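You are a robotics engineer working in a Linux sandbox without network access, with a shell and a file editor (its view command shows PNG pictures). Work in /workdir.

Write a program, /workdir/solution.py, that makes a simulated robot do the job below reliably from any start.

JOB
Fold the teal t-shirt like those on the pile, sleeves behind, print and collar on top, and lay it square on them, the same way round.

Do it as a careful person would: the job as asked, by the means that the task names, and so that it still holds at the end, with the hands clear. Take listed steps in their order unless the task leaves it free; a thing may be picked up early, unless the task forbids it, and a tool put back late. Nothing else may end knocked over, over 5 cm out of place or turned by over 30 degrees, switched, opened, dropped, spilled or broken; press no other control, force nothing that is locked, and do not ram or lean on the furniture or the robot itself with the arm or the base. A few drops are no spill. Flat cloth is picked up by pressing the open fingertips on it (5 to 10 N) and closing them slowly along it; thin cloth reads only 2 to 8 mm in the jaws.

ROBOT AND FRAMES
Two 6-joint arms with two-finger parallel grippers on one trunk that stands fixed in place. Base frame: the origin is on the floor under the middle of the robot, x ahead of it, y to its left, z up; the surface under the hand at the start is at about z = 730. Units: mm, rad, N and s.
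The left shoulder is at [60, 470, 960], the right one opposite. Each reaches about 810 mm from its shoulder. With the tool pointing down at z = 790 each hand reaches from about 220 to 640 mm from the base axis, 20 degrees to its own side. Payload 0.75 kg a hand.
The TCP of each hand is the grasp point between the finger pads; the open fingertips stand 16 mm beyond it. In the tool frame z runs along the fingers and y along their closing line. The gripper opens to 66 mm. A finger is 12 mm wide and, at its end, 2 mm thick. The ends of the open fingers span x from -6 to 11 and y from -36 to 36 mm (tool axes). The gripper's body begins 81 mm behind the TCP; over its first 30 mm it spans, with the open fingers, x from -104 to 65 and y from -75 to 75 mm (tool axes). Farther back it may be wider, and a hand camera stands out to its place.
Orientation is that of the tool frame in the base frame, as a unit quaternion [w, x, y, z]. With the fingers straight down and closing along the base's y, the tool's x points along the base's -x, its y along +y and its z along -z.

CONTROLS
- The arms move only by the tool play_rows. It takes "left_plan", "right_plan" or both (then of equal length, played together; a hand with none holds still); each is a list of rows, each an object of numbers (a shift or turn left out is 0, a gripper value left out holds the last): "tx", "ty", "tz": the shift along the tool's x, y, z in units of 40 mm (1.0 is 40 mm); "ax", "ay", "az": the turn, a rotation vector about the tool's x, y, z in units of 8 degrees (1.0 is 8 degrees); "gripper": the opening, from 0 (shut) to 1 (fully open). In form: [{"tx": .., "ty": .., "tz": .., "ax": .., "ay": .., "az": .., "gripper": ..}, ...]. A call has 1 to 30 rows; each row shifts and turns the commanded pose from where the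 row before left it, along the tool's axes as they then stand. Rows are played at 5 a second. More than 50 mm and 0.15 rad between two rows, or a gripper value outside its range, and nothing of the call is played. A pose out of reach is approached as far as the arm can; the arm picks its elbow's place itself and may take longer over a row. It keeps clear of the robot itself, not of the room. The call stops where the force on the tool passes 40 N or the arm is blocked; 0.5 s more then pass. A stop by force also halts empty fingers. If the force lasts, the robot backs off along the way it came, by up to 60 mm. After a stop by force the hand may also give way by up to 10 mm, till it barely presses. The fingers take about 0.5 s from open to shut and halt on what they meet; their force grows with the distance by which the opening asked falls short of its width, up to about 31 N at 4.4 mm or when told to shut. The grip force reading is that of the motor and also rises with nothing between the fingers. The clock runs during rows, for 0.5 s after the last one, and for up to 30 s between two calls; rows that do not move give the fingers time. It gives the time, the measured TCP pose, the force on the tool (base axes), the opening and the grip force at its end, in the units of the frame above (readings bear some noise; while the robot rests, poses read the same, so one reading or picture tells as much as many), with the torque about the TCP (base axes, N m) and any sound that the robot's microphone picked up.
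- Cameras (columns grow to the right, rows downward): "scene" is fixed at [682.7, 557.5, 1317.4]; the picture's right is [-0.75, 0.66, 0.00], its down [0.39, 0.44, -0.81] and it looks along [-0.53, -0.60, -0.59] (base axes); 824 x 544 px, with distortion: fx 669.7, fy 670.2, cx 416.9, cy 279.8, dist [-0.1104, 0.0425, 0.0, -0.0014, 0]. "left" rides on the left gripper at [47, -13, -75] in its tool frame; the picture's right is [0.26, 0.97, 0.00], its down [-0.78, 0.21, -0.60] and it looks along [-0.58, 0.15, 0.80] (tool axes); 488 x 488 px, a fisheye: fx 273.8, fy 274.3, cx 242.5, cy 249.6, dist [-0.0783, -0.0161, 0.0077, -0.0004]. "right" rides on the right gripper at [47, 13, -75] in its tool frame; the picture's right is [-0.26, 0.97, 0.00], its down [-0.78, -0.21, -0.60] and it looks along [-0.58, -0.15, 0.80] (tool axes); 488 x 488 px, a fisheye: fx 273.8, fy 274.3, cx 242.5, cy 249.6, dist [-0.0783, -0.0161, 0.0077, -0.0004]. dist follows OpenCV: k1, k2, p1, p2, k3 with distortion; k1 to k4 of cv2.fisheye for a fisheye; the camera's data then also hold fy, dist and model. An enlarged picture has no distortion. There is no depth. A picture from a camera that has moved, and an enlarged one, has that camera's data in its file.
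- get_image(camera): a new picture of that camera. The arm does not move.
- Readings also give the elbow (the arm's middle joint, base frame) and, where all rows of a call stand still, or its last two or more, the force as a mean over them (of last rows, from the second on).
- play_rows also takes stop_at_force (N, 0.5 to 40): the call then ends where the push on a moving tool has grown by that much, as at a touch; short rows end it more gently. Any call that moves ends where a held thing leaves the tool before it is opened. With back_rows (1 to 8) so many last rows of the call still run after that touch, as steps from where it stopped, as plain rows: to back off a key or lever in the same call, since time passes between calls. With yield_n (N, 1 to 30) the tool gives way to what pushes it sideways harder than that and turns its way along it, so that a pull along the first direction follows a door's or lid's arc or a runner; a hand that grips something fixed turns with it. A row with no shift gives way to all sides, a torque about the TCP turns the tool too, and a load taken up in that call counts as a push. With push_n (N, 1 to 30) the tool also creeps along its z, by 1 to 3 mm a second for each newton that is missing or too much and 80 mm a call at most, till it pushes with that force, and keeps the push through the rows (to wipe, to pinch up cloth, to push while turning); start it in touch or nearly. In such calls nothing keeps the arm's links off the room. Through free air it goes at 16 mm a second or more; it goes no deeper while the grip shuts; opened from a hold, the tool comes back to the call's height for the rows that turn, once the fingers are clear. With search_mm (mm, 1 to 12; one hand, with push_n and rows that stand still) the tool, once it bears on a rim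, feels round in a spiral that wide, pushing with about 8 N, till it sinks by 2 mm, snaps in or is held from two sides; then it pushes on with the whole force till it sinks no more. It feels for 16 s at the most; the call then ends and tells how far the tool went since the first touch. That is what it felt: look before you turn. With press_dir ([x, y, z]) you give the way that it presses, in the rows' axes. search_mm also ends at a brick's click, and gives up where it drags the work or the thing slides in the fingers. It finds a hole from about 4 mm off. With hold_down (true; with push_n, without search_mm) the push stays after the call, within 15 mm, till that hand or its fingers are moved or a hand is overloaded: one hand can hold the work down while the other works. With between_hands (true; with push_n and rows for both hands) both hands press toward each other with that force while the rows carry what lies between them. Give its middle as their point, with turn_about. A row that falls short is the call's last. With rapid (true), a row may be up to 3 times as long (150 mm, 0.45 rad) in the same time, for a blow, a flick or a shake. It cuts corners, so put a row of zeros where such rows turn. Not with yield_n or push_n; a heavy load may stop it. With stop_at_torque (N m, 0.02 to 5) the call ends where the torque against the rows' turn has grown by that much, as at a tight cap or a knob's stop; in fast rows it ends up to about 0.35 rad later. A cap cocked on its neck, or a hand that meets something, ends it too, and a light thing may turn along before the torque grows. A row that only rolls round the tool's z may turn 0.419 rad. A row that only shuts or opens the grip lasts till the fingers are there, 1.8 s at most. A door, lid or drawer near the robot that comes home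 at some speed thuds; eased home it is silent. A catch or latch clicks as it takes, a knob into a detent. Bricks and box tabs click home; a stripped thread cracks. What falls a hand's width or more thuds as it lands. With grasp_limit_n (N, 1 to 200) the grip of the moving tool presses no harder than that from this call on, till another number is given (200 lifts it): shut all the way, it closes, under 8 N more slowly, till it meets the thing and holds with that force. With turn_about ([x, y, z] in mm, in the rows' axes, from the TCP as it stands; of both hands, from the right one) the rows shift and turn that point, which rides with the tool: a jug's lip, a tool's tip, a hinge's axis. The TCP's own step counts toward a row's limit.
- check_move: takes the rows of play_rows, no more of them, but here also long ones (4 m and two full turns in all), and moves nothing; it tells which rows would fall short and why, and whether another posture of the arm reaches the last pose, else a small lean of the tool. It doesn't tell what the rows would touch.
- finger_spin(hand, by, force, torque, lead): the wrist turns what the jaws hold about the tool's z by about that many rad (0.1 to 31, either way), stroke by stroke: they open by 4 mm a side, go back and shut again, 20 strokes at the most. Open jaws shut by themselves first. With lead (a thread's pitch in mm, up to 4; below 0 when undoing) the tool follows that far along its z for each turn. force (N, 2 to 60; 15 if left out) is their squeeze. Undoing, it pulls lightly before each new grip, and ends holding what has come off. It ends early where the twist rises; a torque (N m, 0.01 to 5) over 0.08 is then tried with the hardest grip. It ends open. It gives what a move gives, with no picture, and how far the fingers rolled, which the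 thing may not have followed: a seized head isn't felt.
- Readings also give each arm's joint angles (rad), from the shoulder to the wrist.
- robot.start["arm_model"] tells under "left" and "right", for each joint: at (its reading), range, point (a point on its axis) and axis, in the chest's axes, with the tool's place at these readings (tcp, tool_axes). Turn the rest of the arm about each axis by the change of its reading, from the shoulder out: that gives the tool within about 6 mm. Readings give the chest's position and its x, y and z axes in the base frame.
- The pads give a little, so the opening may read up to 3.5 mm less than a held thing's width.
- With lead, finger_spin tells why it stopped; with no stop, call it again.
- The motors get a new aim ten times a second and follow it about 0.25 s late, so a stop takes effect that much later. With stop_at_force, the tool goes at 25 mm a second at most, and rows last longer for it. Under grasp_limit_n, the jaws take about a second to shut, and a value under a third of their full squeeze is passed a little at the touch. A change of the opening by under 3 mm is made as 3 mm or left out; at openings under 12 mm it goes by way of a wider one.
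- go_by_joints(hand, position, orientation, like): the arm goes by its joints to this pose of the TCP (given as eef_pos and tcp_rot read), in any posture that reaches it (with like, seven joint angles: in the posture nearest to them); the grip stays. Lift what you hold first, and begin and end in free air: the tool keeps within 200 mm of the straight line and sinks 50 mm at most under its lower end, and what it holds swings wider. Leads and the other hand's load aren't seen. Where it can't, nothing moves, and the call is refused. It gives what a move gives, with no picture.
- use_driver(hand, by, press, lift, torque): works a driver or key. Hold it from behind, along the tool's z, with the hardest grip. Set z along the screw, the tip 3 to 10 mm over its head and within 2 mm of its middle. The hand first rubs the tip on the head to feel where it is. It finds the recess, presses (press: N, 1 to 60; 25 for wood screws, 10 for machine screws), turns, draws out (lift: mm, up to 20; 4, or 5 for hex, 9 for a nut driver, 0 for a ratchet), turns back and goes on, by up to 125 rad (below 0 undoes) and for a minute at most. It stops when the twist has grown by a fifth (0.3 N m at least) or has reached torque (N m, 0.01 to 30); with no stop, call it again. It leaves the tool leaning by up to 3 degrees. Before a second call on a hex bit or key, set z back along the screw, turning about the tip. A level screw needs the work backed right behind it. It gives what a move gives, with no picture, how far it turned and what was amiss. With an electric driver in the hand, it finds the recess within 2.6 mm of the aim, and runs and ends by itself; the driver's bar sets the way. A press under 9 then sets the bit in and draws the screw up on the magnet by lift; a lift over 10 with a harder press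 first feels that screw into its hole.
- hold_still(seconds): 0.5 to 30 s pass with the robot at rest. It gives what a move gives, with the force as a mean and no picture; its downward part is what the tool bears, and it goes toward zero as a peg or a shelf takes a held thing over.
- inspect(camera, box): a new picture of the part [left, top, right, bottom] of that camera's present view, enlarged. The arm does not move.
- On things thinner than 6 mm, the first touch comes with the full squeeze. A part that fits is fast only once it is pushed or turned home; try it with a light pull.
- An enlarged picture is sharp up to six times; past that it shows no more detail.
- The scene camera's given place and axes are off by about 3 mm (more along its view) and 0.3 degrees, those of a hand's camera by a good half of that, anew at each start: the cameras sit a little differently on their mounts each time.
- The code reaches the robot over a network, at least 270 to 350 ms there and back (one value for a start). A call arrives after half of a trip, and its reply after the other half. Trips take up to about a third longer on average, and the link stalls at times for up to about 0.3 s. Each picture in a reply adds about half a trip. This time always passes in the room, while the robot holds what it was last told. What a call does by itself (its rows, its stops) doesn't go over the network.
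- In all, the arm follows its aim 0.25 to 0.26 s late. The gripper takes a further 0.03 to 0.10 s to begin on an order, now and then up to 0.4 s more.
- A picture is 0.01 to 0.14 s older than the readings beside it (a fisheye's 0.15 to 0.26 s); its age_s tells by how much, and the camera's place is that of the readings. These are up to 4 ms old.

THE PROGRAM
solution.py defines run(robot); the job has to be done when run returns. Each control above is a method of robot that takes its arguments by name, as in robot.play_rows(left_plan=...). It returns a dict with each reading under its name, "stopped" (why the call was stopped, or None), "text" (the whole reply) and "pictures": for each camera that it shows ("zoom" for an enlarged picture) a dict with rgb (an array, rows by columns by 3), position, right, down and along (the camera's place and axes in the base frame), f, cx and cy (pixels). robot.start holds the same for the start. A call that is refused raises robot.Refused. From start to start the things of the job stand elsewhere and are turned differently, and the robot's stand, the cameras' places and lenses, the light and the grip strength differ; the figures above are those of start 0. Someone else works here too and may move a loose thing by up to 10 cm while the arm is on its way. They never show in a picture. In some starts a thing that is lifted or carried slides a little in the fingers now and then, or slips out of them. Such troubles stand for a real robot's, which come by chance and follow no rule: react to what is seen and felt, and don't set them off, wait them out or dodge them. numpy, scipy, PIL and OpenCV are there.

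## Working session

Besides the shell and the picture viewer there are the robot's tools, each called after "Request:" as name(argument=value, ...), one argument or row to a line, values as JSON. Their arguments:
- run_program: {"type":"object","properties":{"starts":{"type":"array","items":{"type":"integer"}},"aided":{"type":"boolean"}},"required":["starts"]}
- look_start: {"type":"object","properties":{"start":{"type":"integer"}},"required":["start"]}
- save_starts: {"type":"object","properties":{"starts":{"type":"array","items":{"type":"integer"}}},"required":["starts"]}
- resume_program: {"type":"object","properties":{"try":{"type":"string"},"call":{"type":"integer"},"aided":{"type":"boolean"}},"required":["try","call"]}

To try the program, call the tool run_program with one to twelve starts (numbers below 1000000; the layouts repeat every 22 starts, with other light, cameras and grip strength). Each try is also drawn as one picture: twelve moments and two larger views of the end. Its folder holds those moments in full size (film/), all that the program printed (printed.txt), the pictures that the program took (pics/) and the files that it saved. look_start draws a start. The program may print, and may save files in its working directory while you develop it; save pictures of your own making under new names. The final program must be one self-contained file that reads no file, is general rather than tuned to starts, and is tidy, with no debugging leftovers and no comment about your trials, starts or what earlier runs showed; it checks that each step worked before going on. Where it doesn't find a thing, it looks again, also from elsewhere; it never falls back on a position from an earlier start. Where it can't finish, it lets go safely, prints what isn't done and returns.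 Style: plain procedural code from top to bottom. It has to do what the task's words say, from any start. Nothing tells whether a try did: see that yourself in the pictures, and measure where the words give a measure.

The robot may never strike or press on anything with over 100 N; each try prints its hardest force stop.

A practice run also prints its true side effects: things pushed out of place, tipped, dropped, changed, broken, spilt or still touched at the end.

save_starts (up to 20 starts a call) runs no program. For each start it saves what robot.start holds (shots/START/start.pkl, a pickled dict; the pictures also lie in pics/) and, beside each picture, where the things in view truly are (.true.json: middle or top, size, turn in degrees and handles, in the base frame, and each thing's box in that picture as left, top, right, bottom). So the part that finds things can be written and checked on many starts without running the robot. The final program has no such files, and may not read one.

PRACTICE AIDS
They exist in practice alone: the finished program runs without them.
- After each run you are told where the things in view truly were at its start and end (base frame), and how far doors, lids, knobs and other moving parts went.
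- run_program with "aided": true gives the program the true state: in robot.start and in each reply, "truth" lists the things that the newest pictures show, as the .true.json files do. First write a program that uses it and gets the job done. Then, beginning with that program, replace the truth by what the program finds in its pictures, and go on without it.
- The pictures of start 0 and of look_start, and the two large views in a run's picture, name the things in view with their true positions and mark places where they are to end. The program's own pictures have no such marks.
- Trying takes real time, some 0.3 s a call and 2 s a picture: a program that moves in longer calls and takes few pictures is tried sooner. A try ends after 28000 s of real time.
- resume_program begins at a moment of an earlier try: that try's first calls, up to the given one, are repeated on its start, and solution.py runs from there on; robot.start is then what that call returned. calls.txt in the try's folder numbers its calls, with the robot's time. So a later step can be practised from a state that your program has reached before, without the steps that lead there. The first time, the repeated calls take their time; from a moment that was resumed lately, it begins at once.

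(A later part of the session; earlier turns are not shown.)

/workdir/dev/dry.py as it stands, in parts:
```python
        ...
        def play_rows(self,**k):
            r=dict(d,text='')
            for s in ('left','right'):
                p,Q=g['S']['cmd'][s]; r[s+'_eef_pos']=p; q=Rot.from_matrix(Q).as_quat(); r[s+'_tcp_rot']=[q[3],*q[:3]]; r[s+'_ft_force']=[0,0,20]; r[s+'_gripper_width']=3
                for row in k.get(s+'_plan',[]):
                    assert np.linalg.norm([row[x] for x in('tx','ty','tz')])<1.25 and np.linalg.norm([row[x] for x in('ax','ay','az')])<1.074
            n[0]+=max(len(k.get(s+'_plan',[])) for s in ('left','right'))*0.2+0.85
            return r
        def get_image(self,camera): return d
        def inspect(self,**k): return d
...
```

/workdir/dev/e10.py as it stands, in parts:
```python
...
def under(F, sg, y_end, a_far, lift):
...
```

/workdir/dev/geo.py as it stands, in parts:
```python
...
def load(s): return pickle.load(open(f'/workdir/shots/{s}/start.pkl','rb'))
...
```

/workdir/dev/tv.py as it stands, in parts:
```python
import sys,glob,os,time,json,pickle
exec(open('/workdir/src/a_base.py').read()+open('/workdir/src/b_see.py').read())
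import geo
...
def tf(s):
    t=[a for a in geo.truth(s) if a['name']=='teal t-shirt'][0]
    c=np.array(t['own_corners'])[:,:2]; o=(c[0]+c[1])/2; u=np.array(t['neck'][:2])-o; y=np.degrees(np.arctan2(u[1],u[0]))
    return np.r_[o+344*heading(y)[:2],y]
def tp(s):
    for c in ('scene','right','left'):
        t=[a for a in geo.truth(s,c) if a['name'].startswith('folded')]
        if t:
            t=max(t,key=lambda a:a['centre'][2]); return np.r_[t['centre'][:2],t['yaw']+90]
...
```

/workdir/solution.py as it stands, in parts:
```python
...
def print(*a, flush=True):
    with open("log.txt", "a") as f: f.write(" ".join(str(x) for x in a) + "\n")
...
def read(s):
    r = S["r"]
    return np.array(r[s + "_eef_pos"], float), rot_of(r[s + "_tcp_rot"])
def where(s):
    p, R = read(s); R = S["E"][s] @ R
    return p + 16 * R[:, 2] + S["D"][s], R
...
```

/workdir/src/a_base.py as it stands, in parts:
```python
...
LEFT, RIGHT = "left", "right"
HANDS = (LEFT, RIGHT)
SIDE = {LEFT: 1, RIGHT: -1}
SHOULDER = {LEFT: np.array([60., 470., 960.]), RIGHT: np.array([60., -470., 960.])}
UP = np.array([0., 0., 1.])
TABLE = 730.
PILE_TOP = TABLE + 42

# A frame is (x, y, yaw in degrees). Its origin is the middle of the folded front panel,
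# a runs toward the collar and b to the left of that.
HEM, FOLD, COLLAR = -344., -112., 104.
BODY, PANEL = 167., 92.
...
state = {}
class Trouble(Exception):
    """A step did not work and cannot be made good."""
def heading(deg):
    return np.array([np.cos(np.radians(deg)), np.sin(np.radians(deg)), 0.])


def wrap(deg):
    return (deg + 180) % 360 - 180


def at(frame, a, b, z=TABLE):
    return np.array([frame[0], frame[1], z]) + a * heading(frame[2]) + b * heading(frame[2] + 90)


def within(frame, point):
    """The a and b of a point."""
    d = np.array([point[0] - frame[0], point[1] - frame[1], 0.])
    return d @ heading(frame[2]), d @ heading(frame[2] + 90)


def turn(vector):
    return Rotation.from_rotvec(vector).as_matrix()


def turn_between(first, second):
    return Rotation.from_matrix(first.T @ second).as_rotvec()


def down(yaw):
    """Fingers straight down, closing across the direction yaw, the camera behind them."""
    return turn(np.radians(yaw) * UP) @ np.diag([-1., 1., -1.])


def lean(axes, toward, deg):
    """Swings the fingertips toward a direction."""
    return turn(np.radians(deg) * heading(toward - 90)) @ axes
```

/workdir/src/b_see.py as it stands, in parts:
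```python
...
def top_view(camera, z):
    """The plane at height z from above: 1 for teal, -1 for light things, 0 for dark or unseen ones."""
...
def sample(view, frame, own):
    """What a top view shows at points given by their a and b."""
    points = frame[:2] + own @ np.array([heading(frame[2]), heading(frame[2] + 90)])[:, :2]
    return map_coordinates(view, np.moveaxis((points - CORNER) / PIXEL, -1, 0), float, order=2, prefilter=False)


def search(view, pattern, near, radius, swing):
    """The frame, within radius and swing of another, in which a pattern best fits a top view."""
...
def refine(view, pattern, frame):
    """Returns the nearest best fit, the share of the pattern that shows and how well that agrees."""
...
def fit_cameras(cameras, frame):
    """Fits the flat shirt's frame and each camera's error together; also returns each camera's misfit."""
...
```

View /workdir/pics/m.png

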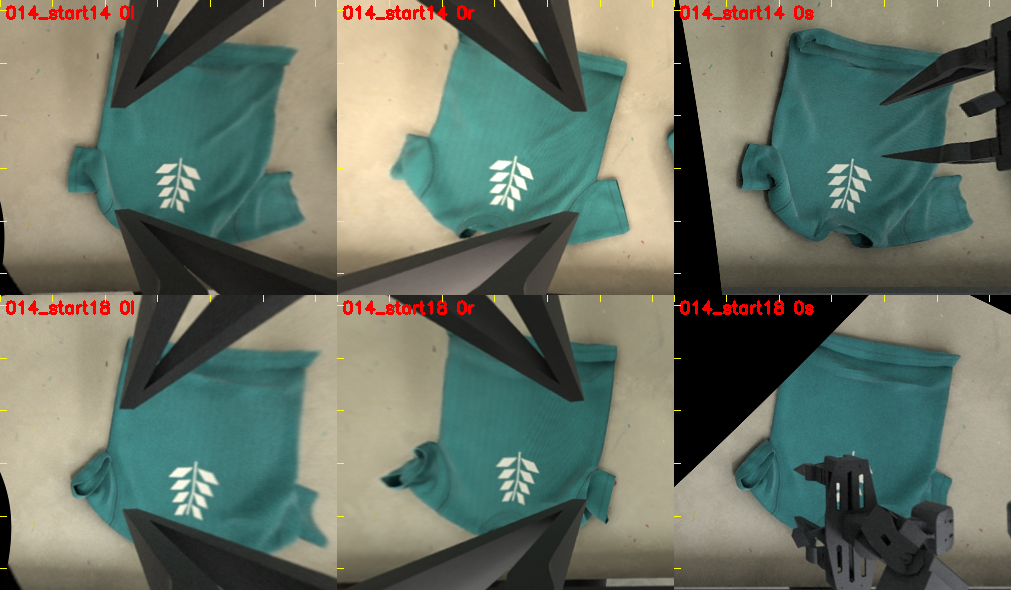

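```bash
cd /workdir/src && cat > c_move.py <<'EOF'

# ---------------------------------------------------------------- moving
# A pose is (fingertip position, tool axes); a station gives a pose for one hand or both.

def reading(hand):
    """The TCP as the motors read it."""
    w, x, y, z = state["reply"][hand + "_tcp_rot"]
    return np.array(state["reply"][hand + "_eef_pos"], float), Rotation.from_quat([x, y, z, w]).as_matrix()


def pose_of(hand):
    """Where the fingertips truly are."""
    (position, axes), (offset, twist) = reading(hand), state["error"][hand]
    return position + offset * [1, 1, 0] + 16 * (twist @ axes)[:, 2], twist @ axes


def as_read(hand, tip, axes):
    offset, twist = state["error"][hand]
    return tip - 16 * axes[:, 2] - offset * [1, 1, 0], twist.T @ axes


def overreach(hand, tip, axes):
    """By how much the wrist would lie beyond the arm's reach."""
    position, axes = as_read(hand, tip, axes)
    x, y, height = position - 200 * axes[:, 2] - SHOULDER[hand]
    radius = np.hypot(x, y)
    if height < 60 and radius > 300:
        return max(np.hypot(radius, height) - 592, np.hypot(radius - 298.5, height - 67) - 300)
    return np.hypot(radius, height) - 592


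HAND_CORNERS = np.array([(x, y, z) for x in (-104, 65) for y in (-75, 75) for z in (-97, -130)]
                        + [(x, y, -50) for x in (-25, 25) for y in (-45, 45)])


def crowding(hand, tip, axes):
    """By how much the hand would come too near the plate that the arms stand on."""
    position, read_axes = as_read(hand, tip, axes)
    corners = np.vstack([tip + HAND_CORNERS @ axes.T, position + (HAND_CORNERS + 16 * UP) @ read_axes.T])
    return np.minimum(186 - corners[:, 0], 838 - corners[:, 2]).max()


def bearing(hand, point):
    return np.degrees(np.arctan2(*(point - SHOULDER[hand])[1::-1]))


def eased(hand, tip, axes):
    """Leans a hand just as far as it takes to keep off the plate and to reach."""
    for deg in range(41):
        upright = lean(axes, 180, deg)
        if crowding(hand, tip, upright) <= 0:
            break
    steepest = np.cos(np.radians(min(90, 45 + 0.6 * (tip[2] - TABLE))))
    for deg in range(91):
        axes = lean(upright, bearing(hand, tip), deg)
        if overreach(hand, tip, axes) <= 0 or (deg > 45 and -axes[2, 2] < steepest):
            break
    if overreach(hand, tip, axes) > 5: log("UNREACH", hand, tip, round(overreach(hand, tip, axes)))  #DEV
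    return axes


def level(hand, tip, yaw, tilt=0):
    """The pose nearest to the given yaw and tilt in which both fingertips can press on a point."""
    for swing, deg in sorted(((s, d) for s in range(-30, 31, 5) for d in range(-40, 41, 2)),
                             key=lambda v: 2.5 * abs(v[0]) + abs(v[1] - tilt)):
        axes = lean(down(yaw + swing), yaw + swing, deg)
        if max(overreach(hand, tip - 12 * UP, axes), crowding(hand, tip - 12 * UP, axes)) <= 0:
            if swing or deg != tilt: log("level", hand, tip, swing, deg)  #DEV
            return tip, axes
    raise Trouble("the %s hand cannot reach its place on the shirt" % hand)


def in_steps(start, stations, mm, rad):
    """Cuts the way through some stations into steps of at most this length and turn."""
    path = []
    for goal in stations:
        legs = {hand: (goal[hand][0] - start[hand][0], turn_between(start[hand][1], goal[hand][1])) for hand in goal}
        count = int(max(max(np.linalg.norm(way) / mm, np.linalg.norm(spin) / rad) for way, spin in legs.values())) + 1
        for share in np.arange(1, count + 1) / count:
            path.append({hand: (start[hand][0] + way * share, start[hand][1] @ turn(spin * share))
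                         for hand, (way, spin) in legs.items()})
        start = goal
    return path


def row(before, after, opening):
    shift = before[1].T @ (after[0] - before[0]) / 40
    spin = np.degrees(turn_between(before[1], after[1])) / 8
    values = dict(zip(("tx", "ty", "tz", "ax", "ay", "az"), map(float, [*shift, *spin])))
    return values if opening is None else dict(values, gripper=opening / 66)


def play(path, opening=None, mm=48):
    """Plays a path of TCP poses; after a row that fell short or a stop it takes the path up again."""
    hands, command, setbacks = list(path[0]), state["command"], 0
    while path:
        path = in_steps(command, path, mm, 0.14)
        steps = list(zip([command] + path, path[:30]))
        reply = state["reply"] = state["robot"].play_rows(
            **{hand + "_plan": [row(a[hand], b[hand], opening) for a, b in steps] for hand in hands})
        short = re.search(r"out of reach.*?row (\d+)", reply["text"])
        done = int(short.group(1)) if short else len(steps)
        command.update(path[done - 1])
        if reply["stopped"] and not short:
            command.update({hand: reading(hand) for hand in hands})
            done = int(np.argmin([sum(np.linalg.norm(b[hand][0] - command[hand][0]) for hand in hands) for _, b in steps])) + 1
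        if short or reply["stopped"]:
            show("SHORT " + reply["text"][short.start():short.end() + 90] if short else "STOP")  #DEV
            setbacks += 1
            if setbacks > (5 if short else 2):
                state["aim"].update({hand: pose_of(hand) for hand in hands})
                raise Trouble("an arm is held up on its way")
        path = path[done:]


def move(*stations, pace=20, opening=None):
    """Goes through the stations in straight lines, at pace mm a row."""
    path = in_steps(state["aim"], stations, pace, 0.12)
    play([{hand: as_read(hand, tip, eased(hand, tip, axes)) for hand, (tip, axes) in step.items()} for step in path],
         opening, min(48, 2 * pace))
    state["aim"].update(stations[-1])


def travel(station, opening=66):
    """Goes through free air, turning each wrist the way that keeps it off its end stop."""
    halfway = {}
    for hand, goal in station.items():
        ends = (state["aim"][hand], goal)
        rolls = [wrap(np.degrees(np.arctan2(-axes[0, 1], axes[1, 1])) - bearing(hand, tip)) for tip, axes in ends]
        tip = (ends[0][0] + ends[1][0]) / 2
        halfway[hand] = (np.array([*tip[:2], max(ends[0][0][2], ends[1][0][2])]), down(bearing(hand, tip) + np.mean(rolls)))
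    move(halfway, station, pace=45, opening=opening)


def shifted(shift, hands=HANDS):
    return {hand: (state["aim"][hand][0] + shift, state["aim"][hand][1]) for hand in hands}


def settle(station):
    """Makes up for what the soft joints fell short of a station."""
    move({hand: (state["aim"][hand][0] + tip - pose_of(hand)[0], axes) for hand, (tip, axes) in station.items()})


def jaws(opening, hands=HANDS):
    play([{hand: state["command"][hand] for hand in hands}], opening)


def holds(hand):
    return state["reply"][hand + "_gripper_width"] > 1


def check_hold():
    for hand in HANDS:
        if not holds(hand):
            raise Trouble("the shirt slipped out of the %s hand" % hand)


def press(hands, force):
    """Lowers the open fingertips till they bear on the cloth."""
    for _ in range(8):
        hands = [hand for hand in hands
                 if state["reply"][hand + "_ft_force"][2] < force + (9 if pose_of(hand)[0][2] > TABLE + 11 else 0)]
        if not hands:
            return
        move(shifted(-3.5 * UP, hands))


def pinch(station, opening):
    """Picks the cloth up at a station; a hand that comes up empty tries again and presses harder."""
    for force in (9, 12, 15):
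        move({hand: (tip + 22 * UP, axes) for hand, (tip, axes) in station.items()}, pace=30, opening=opening)
        move({hand: (tip + (tip - pose_of(hand)[0]) * [1, 1, 0] - 3 * UP, axes) for hand, (tip, axes) in station.items()}, pace=10)
        press(station, force)
        jaws(opening / 2, station)
        jaws(0, station)
        show("shut")  #DEV
        station = {hand: pose for hand, pose in station.items() if not holds(hand)}
        if not station:
            return
        move(shifted(30 * UP, station))
    raise Trouble("the fingers do not catch the cloth")


def hover(station, opening):
    travel({hand: (tip + 90 * UP, axes) for hand, (tip, axes) in station.items()}, opening)


def let_go(opening, *shifts):
    jaws(opening)
    move(*[shifted(shift) for shift in shifts], pace=16)


def half_span():
    return np.linalg.norm((pose_of(LEFT)[0] - pose_of(RIGHT)[0])[:2]) / 2

EOF
cat > d_look.py <<'EOF'

# ---------------------------------------------------------------- finding things

def picture(name):
    """A new picture; that of a hand comes with the camera's true place and axes."""
    reply = state["robot"].get_image(camera=name)
    state["truth"] = {**state.get("truth", {}), name: reply.get("truth", [])}  #DEV
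    camera = dict(reply["pictures"][name])
    if name in HANDS:
        tcp, (offset, twist) = reading(name)[0], state["error"][name]
        camera["position"] = tcp + offset + twist @ (camera["position"] - tcp)
        camera.update({axis: twist @ camera[axis] for axis in ("right", "down", "along")})
    return camera


def look_from(x, y):
    """Pictures of a place on the table from both hands and the scene camera."""
    travel({hand: (np.array([x, y + SIDE[hand] * 170, TABLE + 225]), lean(down(-SIDE[hand] * 90), -SIDE[hand] * 90, -8))
            for hand in HANDS})
    jaws(66)
    return {name: picture(name) for name in (*HANDS, "scene")}


def places_round(point):
    """A place to look from, then others nearby."""
    x, y = np.clip(point[0], 330, 430), np.clip(point[1], -40, 200)
    return [(x, y), (x - 60, y - 60), (x + 40, y + 50)]


def find_flat_shirt(near):
    """Finds the shirt as it lies spread out, and from its known outline the hands' true poses."""
    for place in places_round(at(near, -120, 0)):
        cameras = look_from(*place)
        view = sum(top_view(camera, TABLE + 3) for camera in cameras.values())
        frame, errors, misfit = fit_cameras(cameras, search(view, FLAT_SHIRT, near, 600, 60))
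        log("flat", frame, {k: np.r_[v[:3], np.degrees(v[3:])] for k, v in errors.items() if k in HANDS}, {k: round(v, 2) for k, v in misfit.items()})  #DEV
        if max(misfit[hand] for hand in HANDS) < 2:
            return frame, cameras, errors
    raise Trouble("no shirt is seen lying flat with its hem toward the robot")


def correct_hands(cameras, errors):
    for hand in HANDS:
        tcp, eye, twist = reading(hand)[0], cameras[hand]["position"], turn(errors[hand][3:])
        state["error"][hand] = (eye + errors[hand][:3] + twist @ (tcp - eye) - tcp, twist)
        state["aim"][hand] = pose_of(hand)


def locate(views, pattern, near, radius, swing):
    """The frame of a print as the top views agree on it, or None."""
    found = []
    for name, view in views.items():
        frame, seen, fit = refine(view, PRINT, search(view, PRINT, near, radius, swing))
        log("  print", name, frame, round(seen, 2), round(fit, 2))  #DEV
        if seen > 0.5 and fit > 0.5:
            found.append((refine(view, pattern, frame)[0], seen * fit ** 2 * (0.3 if name == "scene" else 1)))
    if not found:
        return None
    best = max(found, key=lambda item: item[1])[0]
    frames, weights = zip(*[item for item in found if (np.abs(item[0] - best) < [20, 20, 12]).all()])
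    return np.average(frames, axis=0, weights=weights)


def find_front(near, z, pattern):
    """Finds the shirt as it lies print up; also returns the top views."""
    for place in places_round(at(near, -40, 0)):
        views = {name: top_view(camera, z) for name, camera in look_from(*place).items()}
        frame = locate(views, pattern, near, 170, 35)
        log("front", frame)  #DEV
        if frame is not None:
            return frame, views
    raise Trouble("the shirt's print does not show")


def edge(view, frame, start, way, longest):
    """How far the cloth reaches from a point (a, b) along a way; None if the view does not tell."""
    runs = np.arange(0, longest, 1.)
    lines = [np.array(start) + side * np.array(way[::-1]) + np.outer(runs, way) for side in (-8, 0, 8)]
    shown = sample(view, frame, np.array(lines)).mean(0)
    table = np.flatnonzero(shown < -0.2)
    return runs[table[0]] - 1 if len(table) and shown[max(table[0] - 8, 0)] > 0.2 else None


def find_pile(near, z=PILE_PRINT, radius=150, swing=35):
    """Finds the print on top of the pile, looking straight down on it with the right hand."""
    for dx, dy in ((0, 0), (-70, 50), (50, -40), (0, 0)):
        tip = np.array([np.clip(near[0] + dx - 20, 280, 520), max(near[1] + dy + 10, -380), z + 195])
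        travel({RIGHT: (tip, lean(down(90), 90, -10))})
        jaws(66, [RIGHT])
        frame = locate({name: top_view(picture(name), z) for name in (RIGHT, "scene")}, PRINT, near, radius, swing)
        log("pile", frame, pile_truth())  #DEV
        if frame is not None:
            if np.linalg.norm(frame[:2] - tip[:2]) < 120:
                return frame
            near = frame
    raise Trouble("the top of the pile does not show")

EOF
cat > e_job.py <<'EOF'

# ---------------------------------------------------------------- folding

def abreast(line, half, ahead, height):
    """Both hands side by side across a line (a frame), their fingers closing along it."""
    return {hand: (at(line, ahead, SIDE[hand] * half, TABLE + height), down(line[2] - SIDE[hand] * 90)) for hand in HANDS}


def pinch_across(line, ahead, offsets):
    station = {hand: level(hand, at(line, ahead, SIDE[hand] * offsets[hand]), line[2] - SIDE[hand] * 90) for hand in HANDS}
    hover(station, 36)
    pinch(station, 36)


def make_room(shirt):
    """Draws the shirt away from the robot if its hem lies too near to be picked up; tells whether it did."""
    lack = 234 - min(at(shirt, HEM, b)[0] for b in (-143, 143))
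    if lack <= 0:
        return False
    pinch_across(shirt, HEM + 105, dict.fromkeys(HANDS, 135))
    way = (lack + 25) * heading(shirt[2])
    move(shifted(way / 3 + 25 * UP), shifted(way + 18 * UP), pace=10)
    let_go(24, 90 * UP)
    return True


def turn_over(shirt):
    """Hangs the shirt by its hem and lays it out again print up; returns about where it then lies."""
    pinch_across(shirt, HEM + 22, dict.fromkeys(HANDS, 143))
    half, length = half_span() + 2, COLLAR - HEM - 22
    hem, line = np.array([*at(shirt, HEM, 0)[:2], shirt[2]]), np.array([205., 92., -10.])
    hung = abreast(line, half, 5, length + 25)
    move(abreast(hem, half, 50, 60), abreast((hem + line) / 2, half, 90, 250), hung, pace=28)
    settle(hung)
    show("hung")  #DEV
    check_hold()
    move(abreast(line, half, 55, length - 18), abreast(line, half, 410, 60), abreast(line, half, 455, 14), pace=18)
    show("laid")  #DEV
    check_hold()
    let_go(26, 15 * heading(line[2]) + 30 * UP, 110 * UP)
    return np.array([*at(line, 150, 0)[:2], line[2] + 180])


def fold_in_half(shirt, views):
    """Lifts the shirt along its middle and lays it down doubled; returns about where it then lies."""
    offsets = {}
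    for hand in HANDS:
        reach = edge(views[hand], shirt, (FOLD - 10, -SIDE[hand] * 100), (0, -SIDE[hand]), 80)
        offsets[hand] = 143 if reach is None else np.clip(100 + reach - 23, 110, 145)
    log("offsets", offsets)  #DEV
    pinch_across(shirt - [0, 0, 180], -FOLD, offsets)
    half, length = half_span() + 4, COLLAR - FOLD
    line = np.array([248., 172., 0.])
    lifted = {hand: (pose_of(hand)[0] + [-30, 0, 60], down(-SIDE[hand] * 90)) for hand in HANDS}
    hung = abreast(line, half, 0, length + 30)
    move(lifted, abreast(line, half, 50, 190), hung, pace=18)
    settle(hung)
    show("hung")  #DEV
    check_hold()
    laid = abreast(line, half, length + 25, 12)
    move(abreast(line, half, 38, length - 12), abreast(line, half, length - 20, 55), laid, pace=15)
    settle(laid)
    show("halved")  #DEV
    check_hold()
    let_go(26, np.array([10, 0, 30]), np.array([10, 0, 110]))
    return np.array([*at(line, COLLAR + 15, 0)[:2], 180])


def one_behind_other(line, half, aside, z, turned, tilt=0):
    """Both hands on a line along the shirt; turned goes from 0 to 1 as they swing it round."""
    axes = {RIGHT: lean(down(line[2] - 180), line[2] - 180, 28 * (1 - turned)),
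            LEFT: lean(down(line[2]), line[2], 28 * turned)}
    return {hand: (at(line, -SIDE[hand] * half, aside, z), lean(axes[hand], line[2] - 90, tilt)) for hand in HANDS}


def fold_onto_pile(shirt, fold, pile):
    """Hangs the doubled shirt by one side line, swings it round and lays it on the pile with both sides under."""
    grips = {RIGHT: COLLAR - 40, LEFT: min(fold + 16, COLLAR - 200)}
    half = (grips[RIGHT] - grips[LEFT]) / 2
    middle = grips[RIGHT] - half
    start = np.array([*at(shirt, middle, PANEL)[:2], shirt[2]])
    end = np.array([*at(pile, middle - (fold + COLLAR) / 2 - 2, 0)[:2], pile[2] + 360])
    station = one_behind_other(start, half, 0, TABLE + 2, 0)
    travel({hand: (tip + [0, SIDE[hand] * 120, 170], down(shirt[2] - (180 if hand == RIGHT else 310)))
            for hand, (tip, axes) in station.items()}, 48)
    move({hand: (tip + 90 * UP, axes) for hand, (tip, axes) in station.items()}, pace=30)
    pinch(station, 48)
    half = half_span() + 2.5
    top = PILE_TOP + 365
    move(*[one_behind_other(start, half, -aside, TABLE + height, 0) for aside, height in ((30, 60), (40, 200), (20, 365))], pace=18)
    show("hung"); tell("hung")  #DEV
    check_hold()
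    move(*[one_behind_other(start + (end - start) * share, half, 85 * share, top, share) for share in np.linspace(0, 1, 9)[1:]])
    hung = one_behind_other(end, half, 85, top, 1)
    settle(hung)
    show("turned"); tell("turned")  #DEV
    check_hold()
    move(one_behind_other(end, half, 60, PILE_TOP + 325, 1), one_behind_other(end, half, -PANEL, PILE_TOP + 185, 1), pace=12)
    show("back"); tell("back")  #DEV
    laid = one_behind_other(end, half, PANEL - 4, PILE_TOP + 16, 1, 30)
    move(one_behind_other(end, half, -85, PILE_TOP + 170, 1), one_behind_other(end, half, 40, PILE_TOP + 58, 1, 15), laid, pace=12)
    settle(laid)
    show("laid"); tell("laid")  #DEV
    check_hold()
    out = heading(pile[2] + 90)
    let_go(28, 18 * out + 25 * UP, 30 * out + 130 * UP)
    move({**shifted(np.array([0, 200, 40]), [LEFT]), **shifted(np.array([0, -100, 40]), [RIGHT])}, pace=40)


# ---------------------------------------------------------------- sliding the pile

def slid(pile, push, share=1.):
    """The pile after a share of a push: its length along b, how far it slants toward a, and its turn."""
    length, slant, spin = push
    way = length * share * heading(pile[2] + spin * share / 2 + 90 - slant * np.sign(length))
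    return pile + [way[0], way[1], spin * share]


def pusher(pile, push, gap, tilt, height=6):
    """The pose of the open fingers beside the pile; tilt swings their tips toward it."""
    length, slant, spin = push
    side = np.sign(length)
    offset = -95 * np.tan(np.radians(slant)) + 110 ** 2 * np.radians(spin) / length
    return at(pile, offset, -side * gap, TABLE + height), lean(down(pile[2] + side * 90), pile[2] + side * 90, tilt)


def shove(hand, poses, clear):
    """Comes down at clear, pushes through the poses and goes up again."""
    back = clear[0] - poses[0][0]
    travel({hand: (clear[0] + 150 * UP, clear[1])})
    move({hand: (clear[0] + 25 * UP, clear[1])}, pace=30)
    move(*[{hand: pose} for pose in [clear] + poses], pace=10)
    settle({hand: poses[-1]})
    show("pushed")  #DEV
    move(shifted(back + 5 * UP, [hand]), shifted(back + 160 * UP, [hand]), pace=25)


def strain(pile):
    """By how much the pile lies beyond where both hands can lay the shirt on it."""
    def distance(hand, a, b):
        return np.linalg.norm((at(pile, a, b) - SHOULDER[hand])[:2])
    return max(distance(LEFT, -100, -PANEL) - 765, distance(LEFT, -100, PANEL) - 670,
               distance(RIGHT, 70, PANEL) - 670, 275 - at(pile, -100, 0)[0])


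def fetch_pile(pile, cloth):
    """Pushes the pile to where both hands reach it, clear of the cloth (points on the table)."""
    def cost(push):
        frame = slid(pile, push)
        a, b = within(frame, cloth.T)
        nearness = 125 - b[np.abs(a) < 135].min(initial=999)
        return 5 * max(strain(frame), 0) + 3 * max(nearness, 0) + 0.3 * push[0] + 0.5 * abs(push[1]) + 0.5 * abs(push[2]) + 0.3 * abs(frame[0] - 400) + 0.5 * abs(frame[2] + 5)
    push = min(((length, slant, spin * length / 200) for length in range(30, 300, 10)
                for slant in range(-24, 25, 6) for spin in range(-24, 25, 6)), key=cost)
    log("push", push, slid(pile, push), round(strain(slid(pile, push))))  #DEV
    shove(RIGHT, [pusher(slid(pile, push, share), push, 115, -19) for share in np.linspace(0, 1, 9)], pusher(pile, push, 124, -19))
    return slid(pile, push)


def stroke_back(hand, pile, push, tilts):
    """The poses of as much of a push as a hand can reach with one of the tilts."""
    poses = []
    for share, gap in [(0, 126)] + [(share, 97) for share in np.linspace(0, 1, 17)]:
        fitting = [pose for pose in (pusher(slid(pile, push, share), push, gap, tilt) for tilt in tilts)
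                   if overreach(hand, *pose) <= 0]
        if not fitting:
            break
        poses.append(fitting[0])
    return poses


def return_pile(pile, home):
    """Pushes the pile back to its place, stroke by stroke, following it by the print of the shirt on top."""
    top = find_pile(pile, PILE_PRINT + 32)
    a, b = within(top, pile)
    log("packet", within(pile, top), top[2] - pile[2]); tell("packet"); zoom(pile)  #DEV
    for _ in range(5):
        ahead, aside = within((pile + home) / 2 * [0, 0, 1] + pile * [1, 1, 0], home)
        log("return", pile, home, ahead, aside)  #DEV
        if aside > -8:
            break
        slant = np.clip(np.degrees(np.arctan2(ahead, -aside)), -24, 24)
        length = aside / np.cos(np.radians(slant))
        push = (length, slant, np.clip(home[2] - pile[2], 0.13 * length, -0.13 * length))
        for hand, tilts in ((RIGHT, range(28, 14, -1)), (LEFT, range(28, 41)), (RIGHT, range(28, -20, -1))):
            poses = stroke_back(hand, pile, push, tilts)
            if len(poses) > 3:
                break
        else:
            raise Trouble("no hand reaches the pile to push it back")
        log("stroke", hand, push, len(poses))  #DEV
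        if hand == LEFT:
            travel({RIGHT: REST[RIGHT]})
        shove(hand, poses[1:], poses[0])
        if hand == LEFT:
            travel({LEFT: REST[LEFT]})
        moved = slid(pile, push, (len(poses) - 2) / 16)
        seen = find_pile(moved, PILE_PRINT + 32)
        pile = np.array([*at(seen, a, b)[:2], pile[2] + seen[2] - top[2]])
        top = seen
    return pile


REST = {hand: (np.array([330., SIDE[hand] * 330., TABLE + 270]), down(-SIDE[hand] * 45)) for hand in HANDS}


def fold_and_stack():
    start = state["robot"].start["pictures"]
    near = search(sum(top_view(camera, TABLE + 3) for camera in start.values()), FLAT_SHIRT, np.array([550., 100., 0.]), 600, 60)
    shirt, cameras, errors = find_flat_shirt(near)
    correct_hands(cameras, errors)
    tell("flat")  #DEV
    if make_room(shirt):
        shirt = find_flat_shirt(shirt)[0]
        tell("dragged")  #DEV
    near = turn_over(shirt)
    shirt, views = find_front(near, TABLE + 5, PRINT + 0.5 * (SHOULDERS + FLANKS))
    tell("flipped")  #DEV
    near = fold_in_half(shirt, views)
    shirt, views = find_front(near, TABLE + 14, PRINT + 0.5 * SHOULDERS)
    tell("half")  #DEV
    reach = edge(views[RIGHT] + views[LEFT], shirt, (-70, PANEL), (-1, 0), 110)
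    fold = FOLD if reach is None else -70 - reach
    own = np.stack(within(shirt, np.moveaxis(GRID, -1, 0)), -1)
    cloth = GRID[(views[RIGHT] > 0.5) & (np.abs(own[..., 0]) < 140) & (np.abs(own[..., 1]) < 275)][::5]
    log("fold", fold, "cloth to y", cloth[:, 1].min())  #DEV
    travel({LEFT: REST[LEFT]})
    home = find_pile(np.array([420., -320., 0.]), radius=260, swing=60)
    pile = find_pile(fetch_pile(home, cloth))
    fold_onto_pile(shirt, fold, pile)
    travel({LEFT: REST[LEFT]})
    return_pile(pile, home)


def run(robot):
    state.update(robot=robot, reply=robot.start, error={hand: (np.zeros(3), np.eye(3)) for hand in HANDS})
    state.update(command={hand: reading(hand) for hand in HANDS}, aim={hand: pose_of(hand) for hand in HANDS})
    try:
        fold_and_stack()
    except Trouble as trouble:
        log("TROUBLE", trouble)  #DEV
        print("Not done:", trouble)
        jaws(40)
    finish()  #DEV
EOF
cat > z_dev.py <<'EOF'

import time
np.set_printoptions(precision=1, suppress=True, linewidth=250, legacy="1.25")
T0 = time.time()
def log(*a):
    with open("log.txt", "a") as f: f.write(" ".join(str(np.round(x, 1)) if isinstance(x, (float, tuple)) else str(x) for x in a) + "\n")
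def show(tag):
    r = state["reply"]; t = "%s t=%.0f/%.0f %s" % (tag, r["t"], time.time() - T0, (r["stopped"] or "")[:45])
    for s in HANDS:
        t += " | %s %s e%s F%s w%s g%.0f" % (s[0], pose_of(s)[0].round().astype(int), (reading(s)[0] - state["command"][s][0]).round().astype(int), np.round(r[s + "_ft_force"]).astype(int), r[s + "_gripper_width"], r[s + "_grip_force"])
    log(t)
def pile_truth():
    t = {a["centre"][2]: a for c in ("scene", "right") for a in state["truth"].get(c, []) if a["name"].startswith("folded")}
    return [np.r_[t[k]["centre"][:2], t[k]["yaw"] + 90] for k in sorted(t)[::-1]]
def tell(tag):
    picture("scene")
    t = [a for c in ("scene", "right", "left") for a in state["truth"].get(c, []) if a["name"] == "teal t-shirt"]
    if t: t = t[0]; log("T", tag, "top", t["top_z"], "corners", np.array(t["corners"], int)[:, :2].tolist(), "own", np.array(t["own_corners"], int).tolist(), "neck", t["neck"], "open", t["lies_open"])
def zoom(p, r=200):
    c = state["robot"].start["pictures"]["scene"]; d = np.r_[p[:2], 780] - c["position"]; z = d @ c["along"]
    u, v, k = c["f"] * (d @ c["right"]) / z + c["cx"], c["f"] * (d @ c["down"]) / z + c["cy"], c["f"] * r / z
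    box = [max(0, u - k), max(0, v - 0.7 * k), min(823, u + k), min(543, v + 0.7 * k)]
    if box[2] - box[0] > 30 and box[3] - box[1] > 30: return state["robot"].inspect(camera="scene", box=[int(x) for x in box])
def finish():
    picture("right"); tell("end"); log("endpile", pile_truth()); show("end")
EOF
python3 - <<'EOF'
p='/workdir/src/a_base.py'; s=open(p).read()
s=s.replace("PILE_TOP = TABLE + 42\n","PILE_TOP = TABLE + 42\nPILE_PRINT = TABLE + 37\n")
s=s.replace('''    d = np.array([point[0] - frame[0], point[1] - frame[1], 0.])
    return d @ heading(frame[2]), d @ heading(frame[2] + 90)''','''    x, y, (cos, sin, _) = point[0] - frame[0], point[1] - frame[1], heading(frame[2])
    return x * cos + y * sin, y * cos - x * sin''')
open(p,'w').write(s)
EOF
cat > build.py <<'EOF'
import sys,re
src="".join(open('/workdir/src/%s.py'%n).read() for n in ('a_base','b_see','c_move','d_look','e_job'))
if len(sys.argv)>1 and sys.argv[1]=='final':
    src="".join(l for l in src.splitlines(True) if not l.rstrip().endswith('#DEV'))
else:
    src+=open('/workdir/src/z_dev.py').read()
    for n in sys.argv[1:]: src+=open('/workdir/src/%s.py'%n).read()
open('/workdir/solution.py','w').write(src)
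EOF
python3 build.py; grep -h -m1 -B1 -A1 "out of reach" ../runs/015_start8/calls.txt | head -5 | cut -c1-300; grep -rh "out of reach" ../runs/*/printed.txt ../runs/*/log.txt | head -3 | cut -c1-300; python3 -c "
import pickle; d=pickle.load(open('/workdir/shots/0/start.pkl','rb')); print({k:(type(v).__name__) for k,v in d['pictures']['left'].items()})"
```

```text
left hand out of reach, approached as far as the arm can: row 9 (row 9: the arm would meet the robot's body; short by 8.0 mm and 0.0 rad)
SHORT ['right hand out of reach, approached as far as the arm can: row 3 (row 3: joint 2 at its end (1 is at the shoulder); short by 4.0 mm and 0.0 rad)']
SHORT ['right hand out of reach, approached as far as the arm can: row 7 (row 7: the arm is stretched; short by 30.0 mm and 0.105 rad)']
{'position': 'ndarray', 'right': 'ndarray', 'down': 'ndarray', 'along': 'ndarray', 'f': 'float', 'cx': 'float', 'cy': 'float', 'fy': 'float', 'dist': 'ndarray', 'model': 'str', 'age_s': 'float', 'rgb': 'ndarray'}
```

```bash
cd /workdir/dev && python3 -c "
import pickle,numpy as np; d=pickle.load(open('/workdir/shots/0/start.pkl','rb')); m=d['arm_model']['left']; print(m if not isinstance(m,dict) else {k:v for k,v in m.items()})" | cut -c1-1500
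cat > dry2.py <<'EOF'
# kinematic dry run of solution.py with mocked seeing; tracks joints by IK
import sys,pickle,numpy as np,json,os,time
from scipy.spatial.transform import Rotation as Rot
sys.path.insert(0,'/workdir/dev')
from tv import tf,tp
os.makedirs('/tmp/dry',exist_ok=True); os.chdir('/tmp/dry')
src=open('/workdir/solution.py').read()
def mkfk(m,chest):
    J=m['joints']; P=np.array([j['point'] for j in J],float)+chest; A=np.array([j['axis'] for j in J],float); A/=np.linalg.norm(A,axis=1)[:,None]; q0=np.array([j['at'] for j in J]); rng=np.array([j['range'] for j in J])
    free=rng[:,1]-rng[:,0]>0.1
    def fk(q):
        R=np.eye(3); t=np.zeros(3); ax=[];pt=[]; Ms=Rot.from_rotvec(A*(q-q0)[:,None]).as_matrix()
        for i in range(len(J)):
            ax.append(R@A[i]); pt.append(R@P[i]+t); t=t+R@(P[i]-Ms[i]@P[i]); R=R@Ms[i]
        p=R@(np.array(m['tcp'])+chest)+t; Q=R@np.array(m['tool_axes']).T
        return p,Q,np.vstack([np.cross(ax,p-np.array(pt)).T,200*np.array(ax).T])*free
    return fk,q0.copy(),rng
BOX=np.array([(x,y,z) for x in np.linspace(-104,65,8) for y in np.linspace(-75,75,7) for z in (-81,-111)]+[(x,y,z) for x in(-45,0,45) for y in(-45,0,45) for z in(-150,-200)],float)
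for st in sys.argv[1:]:
    open('log.txt','w'); st=int(st)
    d=pickle.load(open(f'/workdir/shots/{st}/start.pkl','rb'))
    g={}; exec(src,g); n=[0]; K={s:mkfk(d['arm_model'][s],np.array(d['chest position'])) for s in('left','right')}; Qs={s:K[s][1] for s in K}; warn={}
    def note(k,v):
        f=sys._getframe(); names=[]
        while f: names.append(f.f_code.co_name); f=f.f_back
        nm=[x for x in names if x in('make_room','turn_over','fold_in_half','fold_onto_pile','fetch_pile','return_pile','find_pile','look_from')][:1]
        k=(k,*nm); warn[k]=max(warn.get(k,-1e9),round(v))
    cur={}
    class R:
        start=d
        def play_rows(self,**k):
            r=dict(d,text=''); m=max(len(k.get(s+'_plan',[])) for s in K); assert 1<=m<=30
            for i in range(m):
                for s in K:
                    p,Q=cur.setdefault(s,g['reading'](s))
                    if s+'_plan' not in k: continue
                    row=k[s+'_plan'][i]; t=np.array([row[x] for x in('tx','ty','tz')])*40; a=np.radians(np.array([row[x] for x in('ax','ay','az')])*8)
                    assert np.linalg.norm(t)<50 and np.linalg.norm(a)<.15
                    p,Q=cur[s]=(p+Q@t,Q@Rot.from_rotvec(a).as_matrix()); q=Qs[s]
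                    for it in range(3):
                        pp,QQ,J=K[s][0](q); e=np.r_[p-pp,200*Rot.from_matrix(Q@QQ.T).as_rotvec()]; q=q+J.T@np.linalg.solve(J@J.T+30*np.eye(6),e)
                    Qs[s]=q; over=np.degrees(np.maximum(K[s][2][:,0]-q,q-K[s][2][:,1])); over[2]=-99
                    if over.max()>-4: note('%s q%d'%(s[0],over.argmax()),over.max())
                    if np.linalg.norm(e)>8: note(s[0]+' ik',np.linalg.norm(e))
                if np.linalg.norm(cur['left'][0]-cur['right'][0])<420:
                    A,B=[cur[s][0]+BOX@cur[s][1].T for s in K]; dd=np.linalg.norm(A[:,None]-B[None],axis=-1).min()
                    if dd<30: note('near',-dd)
            for s in K:
                p,Q=cur[s]; r[s+'_eef_pos']=p; q=Rot.from_matrix(Q).as_quat(); r[s+'_tcp_rot']=[q[3],*q[:3]]; r[s+'_ft_force']=[0,0,20]; r[s+'_gripper_width']=3
            n[0]+=m*0.2+0.85
            return r
        def get_image(self,camera): return d
        def inspect(self,**k): return d
    W={'shirt':tf(st),'pile':tp(st) if tp(st) is not None else np.array([450.,-350,0])}
    def flat(near):
        if 'n' in W: W['shirt'][0]+=234-min(g['at'](W['shirt'],-344,b)[0] for b in(-143,143))+12
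        W['n']=1; g['look_from'](*g['places_round'](g['at'](W['shirt'],-120,0))[0]); return W['shirt'].copy(),None,None
    def front(near,z,pattern):
        g['look_from'](*g['places_round'](g['at'](near,-40,0))[0])
        own=np.stack(g['within'](near,np.moveaxis(g['GRID'],-1,0)),-1); v=np.where((own[...,0]>-115)&(own[...,0]<104)&(np.abs(own[...,1])<np.where(np.abs(own[...,0]+20)<50,225,167)),1.,-1.)
        return near,dict(left=v,right=v)
    def locate(views,pattern,near,*a):
        if 'p' not in W: W['p']=1; return W['pile']
        return near
    g.update(find_flat_shirt=flat,correct_hands=lambda *a:None,find_front=front,locate=locate,tell=lambda t:None,finish=lambda:None,pile_truth=lambda:None,top_view=lambda *a:0,search=lambda *a:None,picture=lambda n:None,show=lambda t:None)
    for k in ('moved','unmoved'): g[k]=lambda *a:k=='unmoved'
    t0=time.time(); g['run'](R())
    print(st,'sim %.0f cpu %.0f'%(n[0],time.time()-t0),warn,[l.strip() for l in open('log.txt') if l.startswith(('UNR','TROU','push','stroke'))][:7])
EOF
python3 dry2.py 0 8 2 18
```

```text
{'at': [0.31957, -0.00716, 0.0, 1.86035, -0.00052, 1.29957, 0.3173], 'range': [[-3.05433, 3.05433], [-1.81514, 1.22173], [0.0, 0.0], [0.03491, 3.10669], [-3.05433, 3.05433], [-1.8326, 2.19911], [-3.05433, 3.05433]], 'point': [[60.0, 470.0, -48.1], [60.0, 470.0, 0.0], [60.0, 470.0, 0.0], [114.5, 452.0, 300.4], [296.9, 391.6, 244.7], [388.0, 361.5, 216.8], [386.9, 361.9, 112.1]], 'axis': [[0.0, 0.0, -1.0], [0.3141, 0.9494, 0.0], [0.0, 0.0, 0.0], [0.3141, 0.9494, 0.0], [-0.9118, 0.3017, 0.2787], [0.3142, 0.9493, 0.0005], [0.0105, -0.004, 0.9999]], 'slides': [False, False, False, False, False, False, False], 'tcp': [386.0, 362.3, 17.1], 'tool_axes': [[-1.0, 0.0016, 0.0097], [0.0017, 1.0, 0.0039], [-0.0097, 0.004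, -0.9999]]}Traceback (most recent call last):
  File "/workdir/dev/dry2.py", line 22, in <module>
    g={}; exec(src,g); n=[0]; K={s:mkfk(d['arm_model'][s],np.array(d['chest position'])) for s in('left','right')}; Qs={s:K[s][1] for s in K}; warn={}
                                   ~~~~^^^^^^^^^^^^^^^^^^^^^^^^^^^^^^^^^^^^^^^^^^^^^^^^^
  File "/workdir/dev/dry2.py", line 9, in mkfk
    J=m['joints']; P=np.array([j['point'] for j in J],float)+chest; A=np.array([j['axis'] for j in J],float); A/=np.linalg.norm(A,axis=1)[:,None]; q0=np.array([j['at'] for j in J]); rng=np.array([j['range'] for j in J])
      ~^^^^^^^^^^
KeyError: 'joints'
```

```bash
cd /workdir/dev && python3 - <<'EOF'
s=open('dry2.py').read()
a=s.index("    J=m['joints']"); b=s.index("    free=")
s=s[:a]+"    J=m['at']; P=np.array(m['point'],float)+chest; A=np.array(m['axis'],float); A/=np.linalg.norm(A,axis=1)[:,None]+1e-12; q0=np.array(m['at']); rng=np.array(m['range'])\n"+s[b:]
open('dry2.py','w').write(s)
EOF
python3 dry2.py 0 8 2 18
```

```text
0 sim 173 cpu 1 {('l q1', 'turn_over'): -4, ('near', 'fold_onto_pile'): -4} ['push [130.  -24.  -11.7] [ 399.2 -188.    -9.7] 1', 'stroke right [-130.    24.    11.7] 18']
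8 sim 177 cpu 1 {('l q1', 'turn_over'): -4, ('near', 'fold_onto_pile'): -6, ('r q1', 'return_pile'): -4} ['push [160. -24.   0.] [ 519.9 -184.6  -29. ] 1', 'stroke right [-160.   24.    0.] 18']
2 sim 174 cpu 1 {('l q1', 'turn_over'): -4, ('near', 'fold_onto_pile'): -4, ('r q1', 'return_pile'): -4} ['push [130.   24.  -15.6] [ 368.6 -186.   -10.6] 5', 'stroke right [-130.   -24.    15.6] 18']
18 sim 163 cpu 1 {('l q1', 'turn_over'): -4, ('near', 'fold_onto_pile'): -4} ['push [190.   -6.  -22.8] [ 395.2 -190.3  -10.8] -1', 'stroke right [-190.     6.    22.8] 18']
```

```bash
cd /workdir/src && python3 - <<'EOF'
s=open('e_job.py').read()
a=s.index("def one_behind_other"); b=s.index("def fold_onto_pile")
s=s[:a]+'''def in_file(line, half, aside, z, swung, tilt=0):
    """Both hands on a line along the shirt, the right one at the collar.

    Their bodies have no room side by side, so the hand nearer to the robot leans back;
    swung goes from 0 to 1 as they change places.
    """
    def pose(hand, yaw, deg):
        return at(line, -SIDE[hand] * half, aside, z), lean(lean(down(yaw), yaw, deg), line[2] - 90, tilt)
    right = pose(RIGHT, line[2] - 180, 30 * (1 - swung ** 2))
    outward = np.degrees(np.arcsin(eased(RIGHT, *right)[:, 2] @ heading(line[2])))
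    return {RIGHT: right, LEFT: pose(LEFT, line[2], 30 * (1 - (1 - swung) ** 2) + max(outward, 0))}


'''+s[b:]
s=s.replace("one_behind_other","in_file")
open('e_job.py','w').write(s)
EOF
python3 build.py; cd ../dev; python3 dry2.py 0 1 2 4 5 6 7 8 9 10 11 12 13 14 15 16 17 18 19 20
```

```text
0 sim 173 cpu 1 {('l q1', 'turn_over'): -4, ('near', 'fold_onto_pile'): -4} ['push [130.  -24.  -11.7] [ 399.2 -188.    -9.7] 1', 'stroke right [-130.    24.    11.7] 18']
1 sim 179 cpu 1 {('l q1', 'turn_over'): -4, ('near', 'fold_onto_pile'): -6} ['push [170.    6.  -20.4] [ 389.6 -176.    -5.4] -4', 'stroke right [-170.    -6.    20.4] 18']
2 sim 174 cpu 1 {('l q1', 'turn_over'): -4, ('near', 'fold_onto_pile'): -6, ('r q1', 'return_pile'): -4} ['push [130.   24.  -15.6] [ 368.6 -186.   -10.6] 5', 'stroke right [-130.   -24.    15.6] 18']
4 sim 179 cpu 1 {('l q1', 'turn_over'): -4, ('near', 'fold_onto_pile'): -4, ('l q1', 'return_pile'): -4} ['push [130.  -24.   -7.8] [ 430.1 -166.6   -5.8] -1', 'stroke left [-130.    24.     7.8] 9', 'stroke right [-73.2  24.    4.4] 18']
5 sim 174 cpu 1 {('l q1', 'turn_over'): -4, ('near', 'fold_onto_pile'): -4} ['push [120.  12.   0.] [ 384.6 -201.1  -14. ] -1', 'stroke right [-120.  -12.    0.] 18']
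6 sim 196 cpu 1 {('l q1', 'turn_over'): -4, ('near', 'fold_onto_pile'): -6, ('l q1', 'return_pile'): -4} ['push [160.   24.  -14.4] [ 385.6 -182.1   -7.4] -4', 'stroke left [-160.   -24.    14.4] 6', 'stroke right [-120.2  -24.    10.8] 18']
7 sim 179 cpu 1 {('l q1', 'turn_over'): -4, ('near', 'fold_onto_pile'): -4, ('r q1', 'return_pile'): -4} ['push [180.   -6.  -21.6] [ 394.  -195.3  -13.6] -3', 'stroke right [-180.     6.    21.6] 18']
8 sim 179 cpu 1 {('l q1', 'turn_over'): -4, ('near', 'fold_onto_pile'): -8, ('l q6', 'fold_onto_pile'): 59, ('l q6',): 0, ('l q4',): 5, ('r q1', 'return_pile'): -4} ['push [160. -24.   0.] [ 519.9 -184.6  -29. ] 1', 'stroke right [-160.   24.    0.] 18']
9 sim 178 cpu 1 {('l q1', 'turn_over'): -4, ('near', 'fold_onto_pile'): -6} ['push [150. -12. -18.] [ 397.2 -180.1   -6. ] 1', 'stroke right [-150.   12.   18.] 18']
10 sim 179 cpu 1 {('l q1', 'turn_over'): -4, ('near', 'fold_onto_pile'): -6} ['push [170.  -18.  -20.4] [ 391.4 -170.3   -1.4] 0', 'stroke right [-170.    18.    20.4] 18']
11 sim 164 cpu 1 {('l q1', 'turn_over'): -4, ('near', 'fold_onto_pile'): -6} ['push [210. -24.   0.] [ 408.9 -156.3    2. ] -1', 'stroke right [-210.   24.    0.] 18']
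12 sim 175 cpu 1 {('l q1', 'turn_over'): -4, ('near', 'fold_onto_pile'): -4} ['push [100. -12.   3.] [ 403.9 -214.   -22. ] -2', 'stroke right [-100.   12.   -3.] 18']
13 sim 173 cpu 1 {('l q1', 'turn_over'): -4, ('near', 'fold_onto_pile'): -3} ['push [140.  -18.  -16.8] [ 377.7 -173.7   -1.8] -2', 'stroke right [-140.    18.    16.8] 18']
14 sim 180 cpu 1 {('r q1', 'make_room'): -4, ('l q1', 'turn_over'): -4, ('near', 'fold_onto_pile'): -3} ['push [170.    0.  -20.4] [ 379.1 -164.     0.6] -4', 'stroke right [-170.    -0.    20.4] 18']
15 sim 173 cpu 1 {('r q1', 'make_room'): -4, ('l q1', 'turn_over'): -4, ('near', 'fold_onto_pile'): -4} ['push [90.  -6.  -8.1] [ 407.6 -204.9  -18.1] 0', 'stroke right [-90.    6.    8.1] 18']
16 sim 180 cpu 1 {('l q1', 'turn_over'): -4, ('near', 'fold_onto_pile'): -3, ('l q6', 'fold_onto_pile'): 18} ['push [180.   24.  -21.6] [ 367.8 -157.2   10.4] 6', 'stroke right [-180.   -24.    21.6] 18']
17 sim 164 cpu 1 {('l q1', 'turn_over'): -4, ('near', 'fold_onto_pile'): -4} ['push [170.  -24.  -10.2] [ 394.9 -189.2  -10.2] -1', 'stroke right [-170.    24.    10.2] 18']
18 sim 163 cpu 1 {('l q1', 'turn_over'): -4, ('near', 'fold_onto_pile'): -4} ['push [190.   -6.  -22.8] [ 395.2 -190.3  -10.8] -1', 'stroke right [-190.     6.    22.8] 18']
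19 sim 179 cpu 1 {('l q1', 'turn_over'): -4, ('near', 'fold_onto_pile'): -6} ['push [150. -12. -18.] [ 385.2 -179.2   -2. ] 5', 'stroke right [-150.   12.   18.] 18']
20 sim 195 cpu 1 {('l q1', 'turn_over'): -4, ('near', 'fold_onto_pile'): -6, ('l q1', 'return_pile'): -4} ['push [140.   24.  -16.8] [ 386.5 -168.7   -0.8] -2', 'stroke left [-140.   -24.    16.8] 14', 'stroke right [-35.3 -24.    4.2] 18']
```

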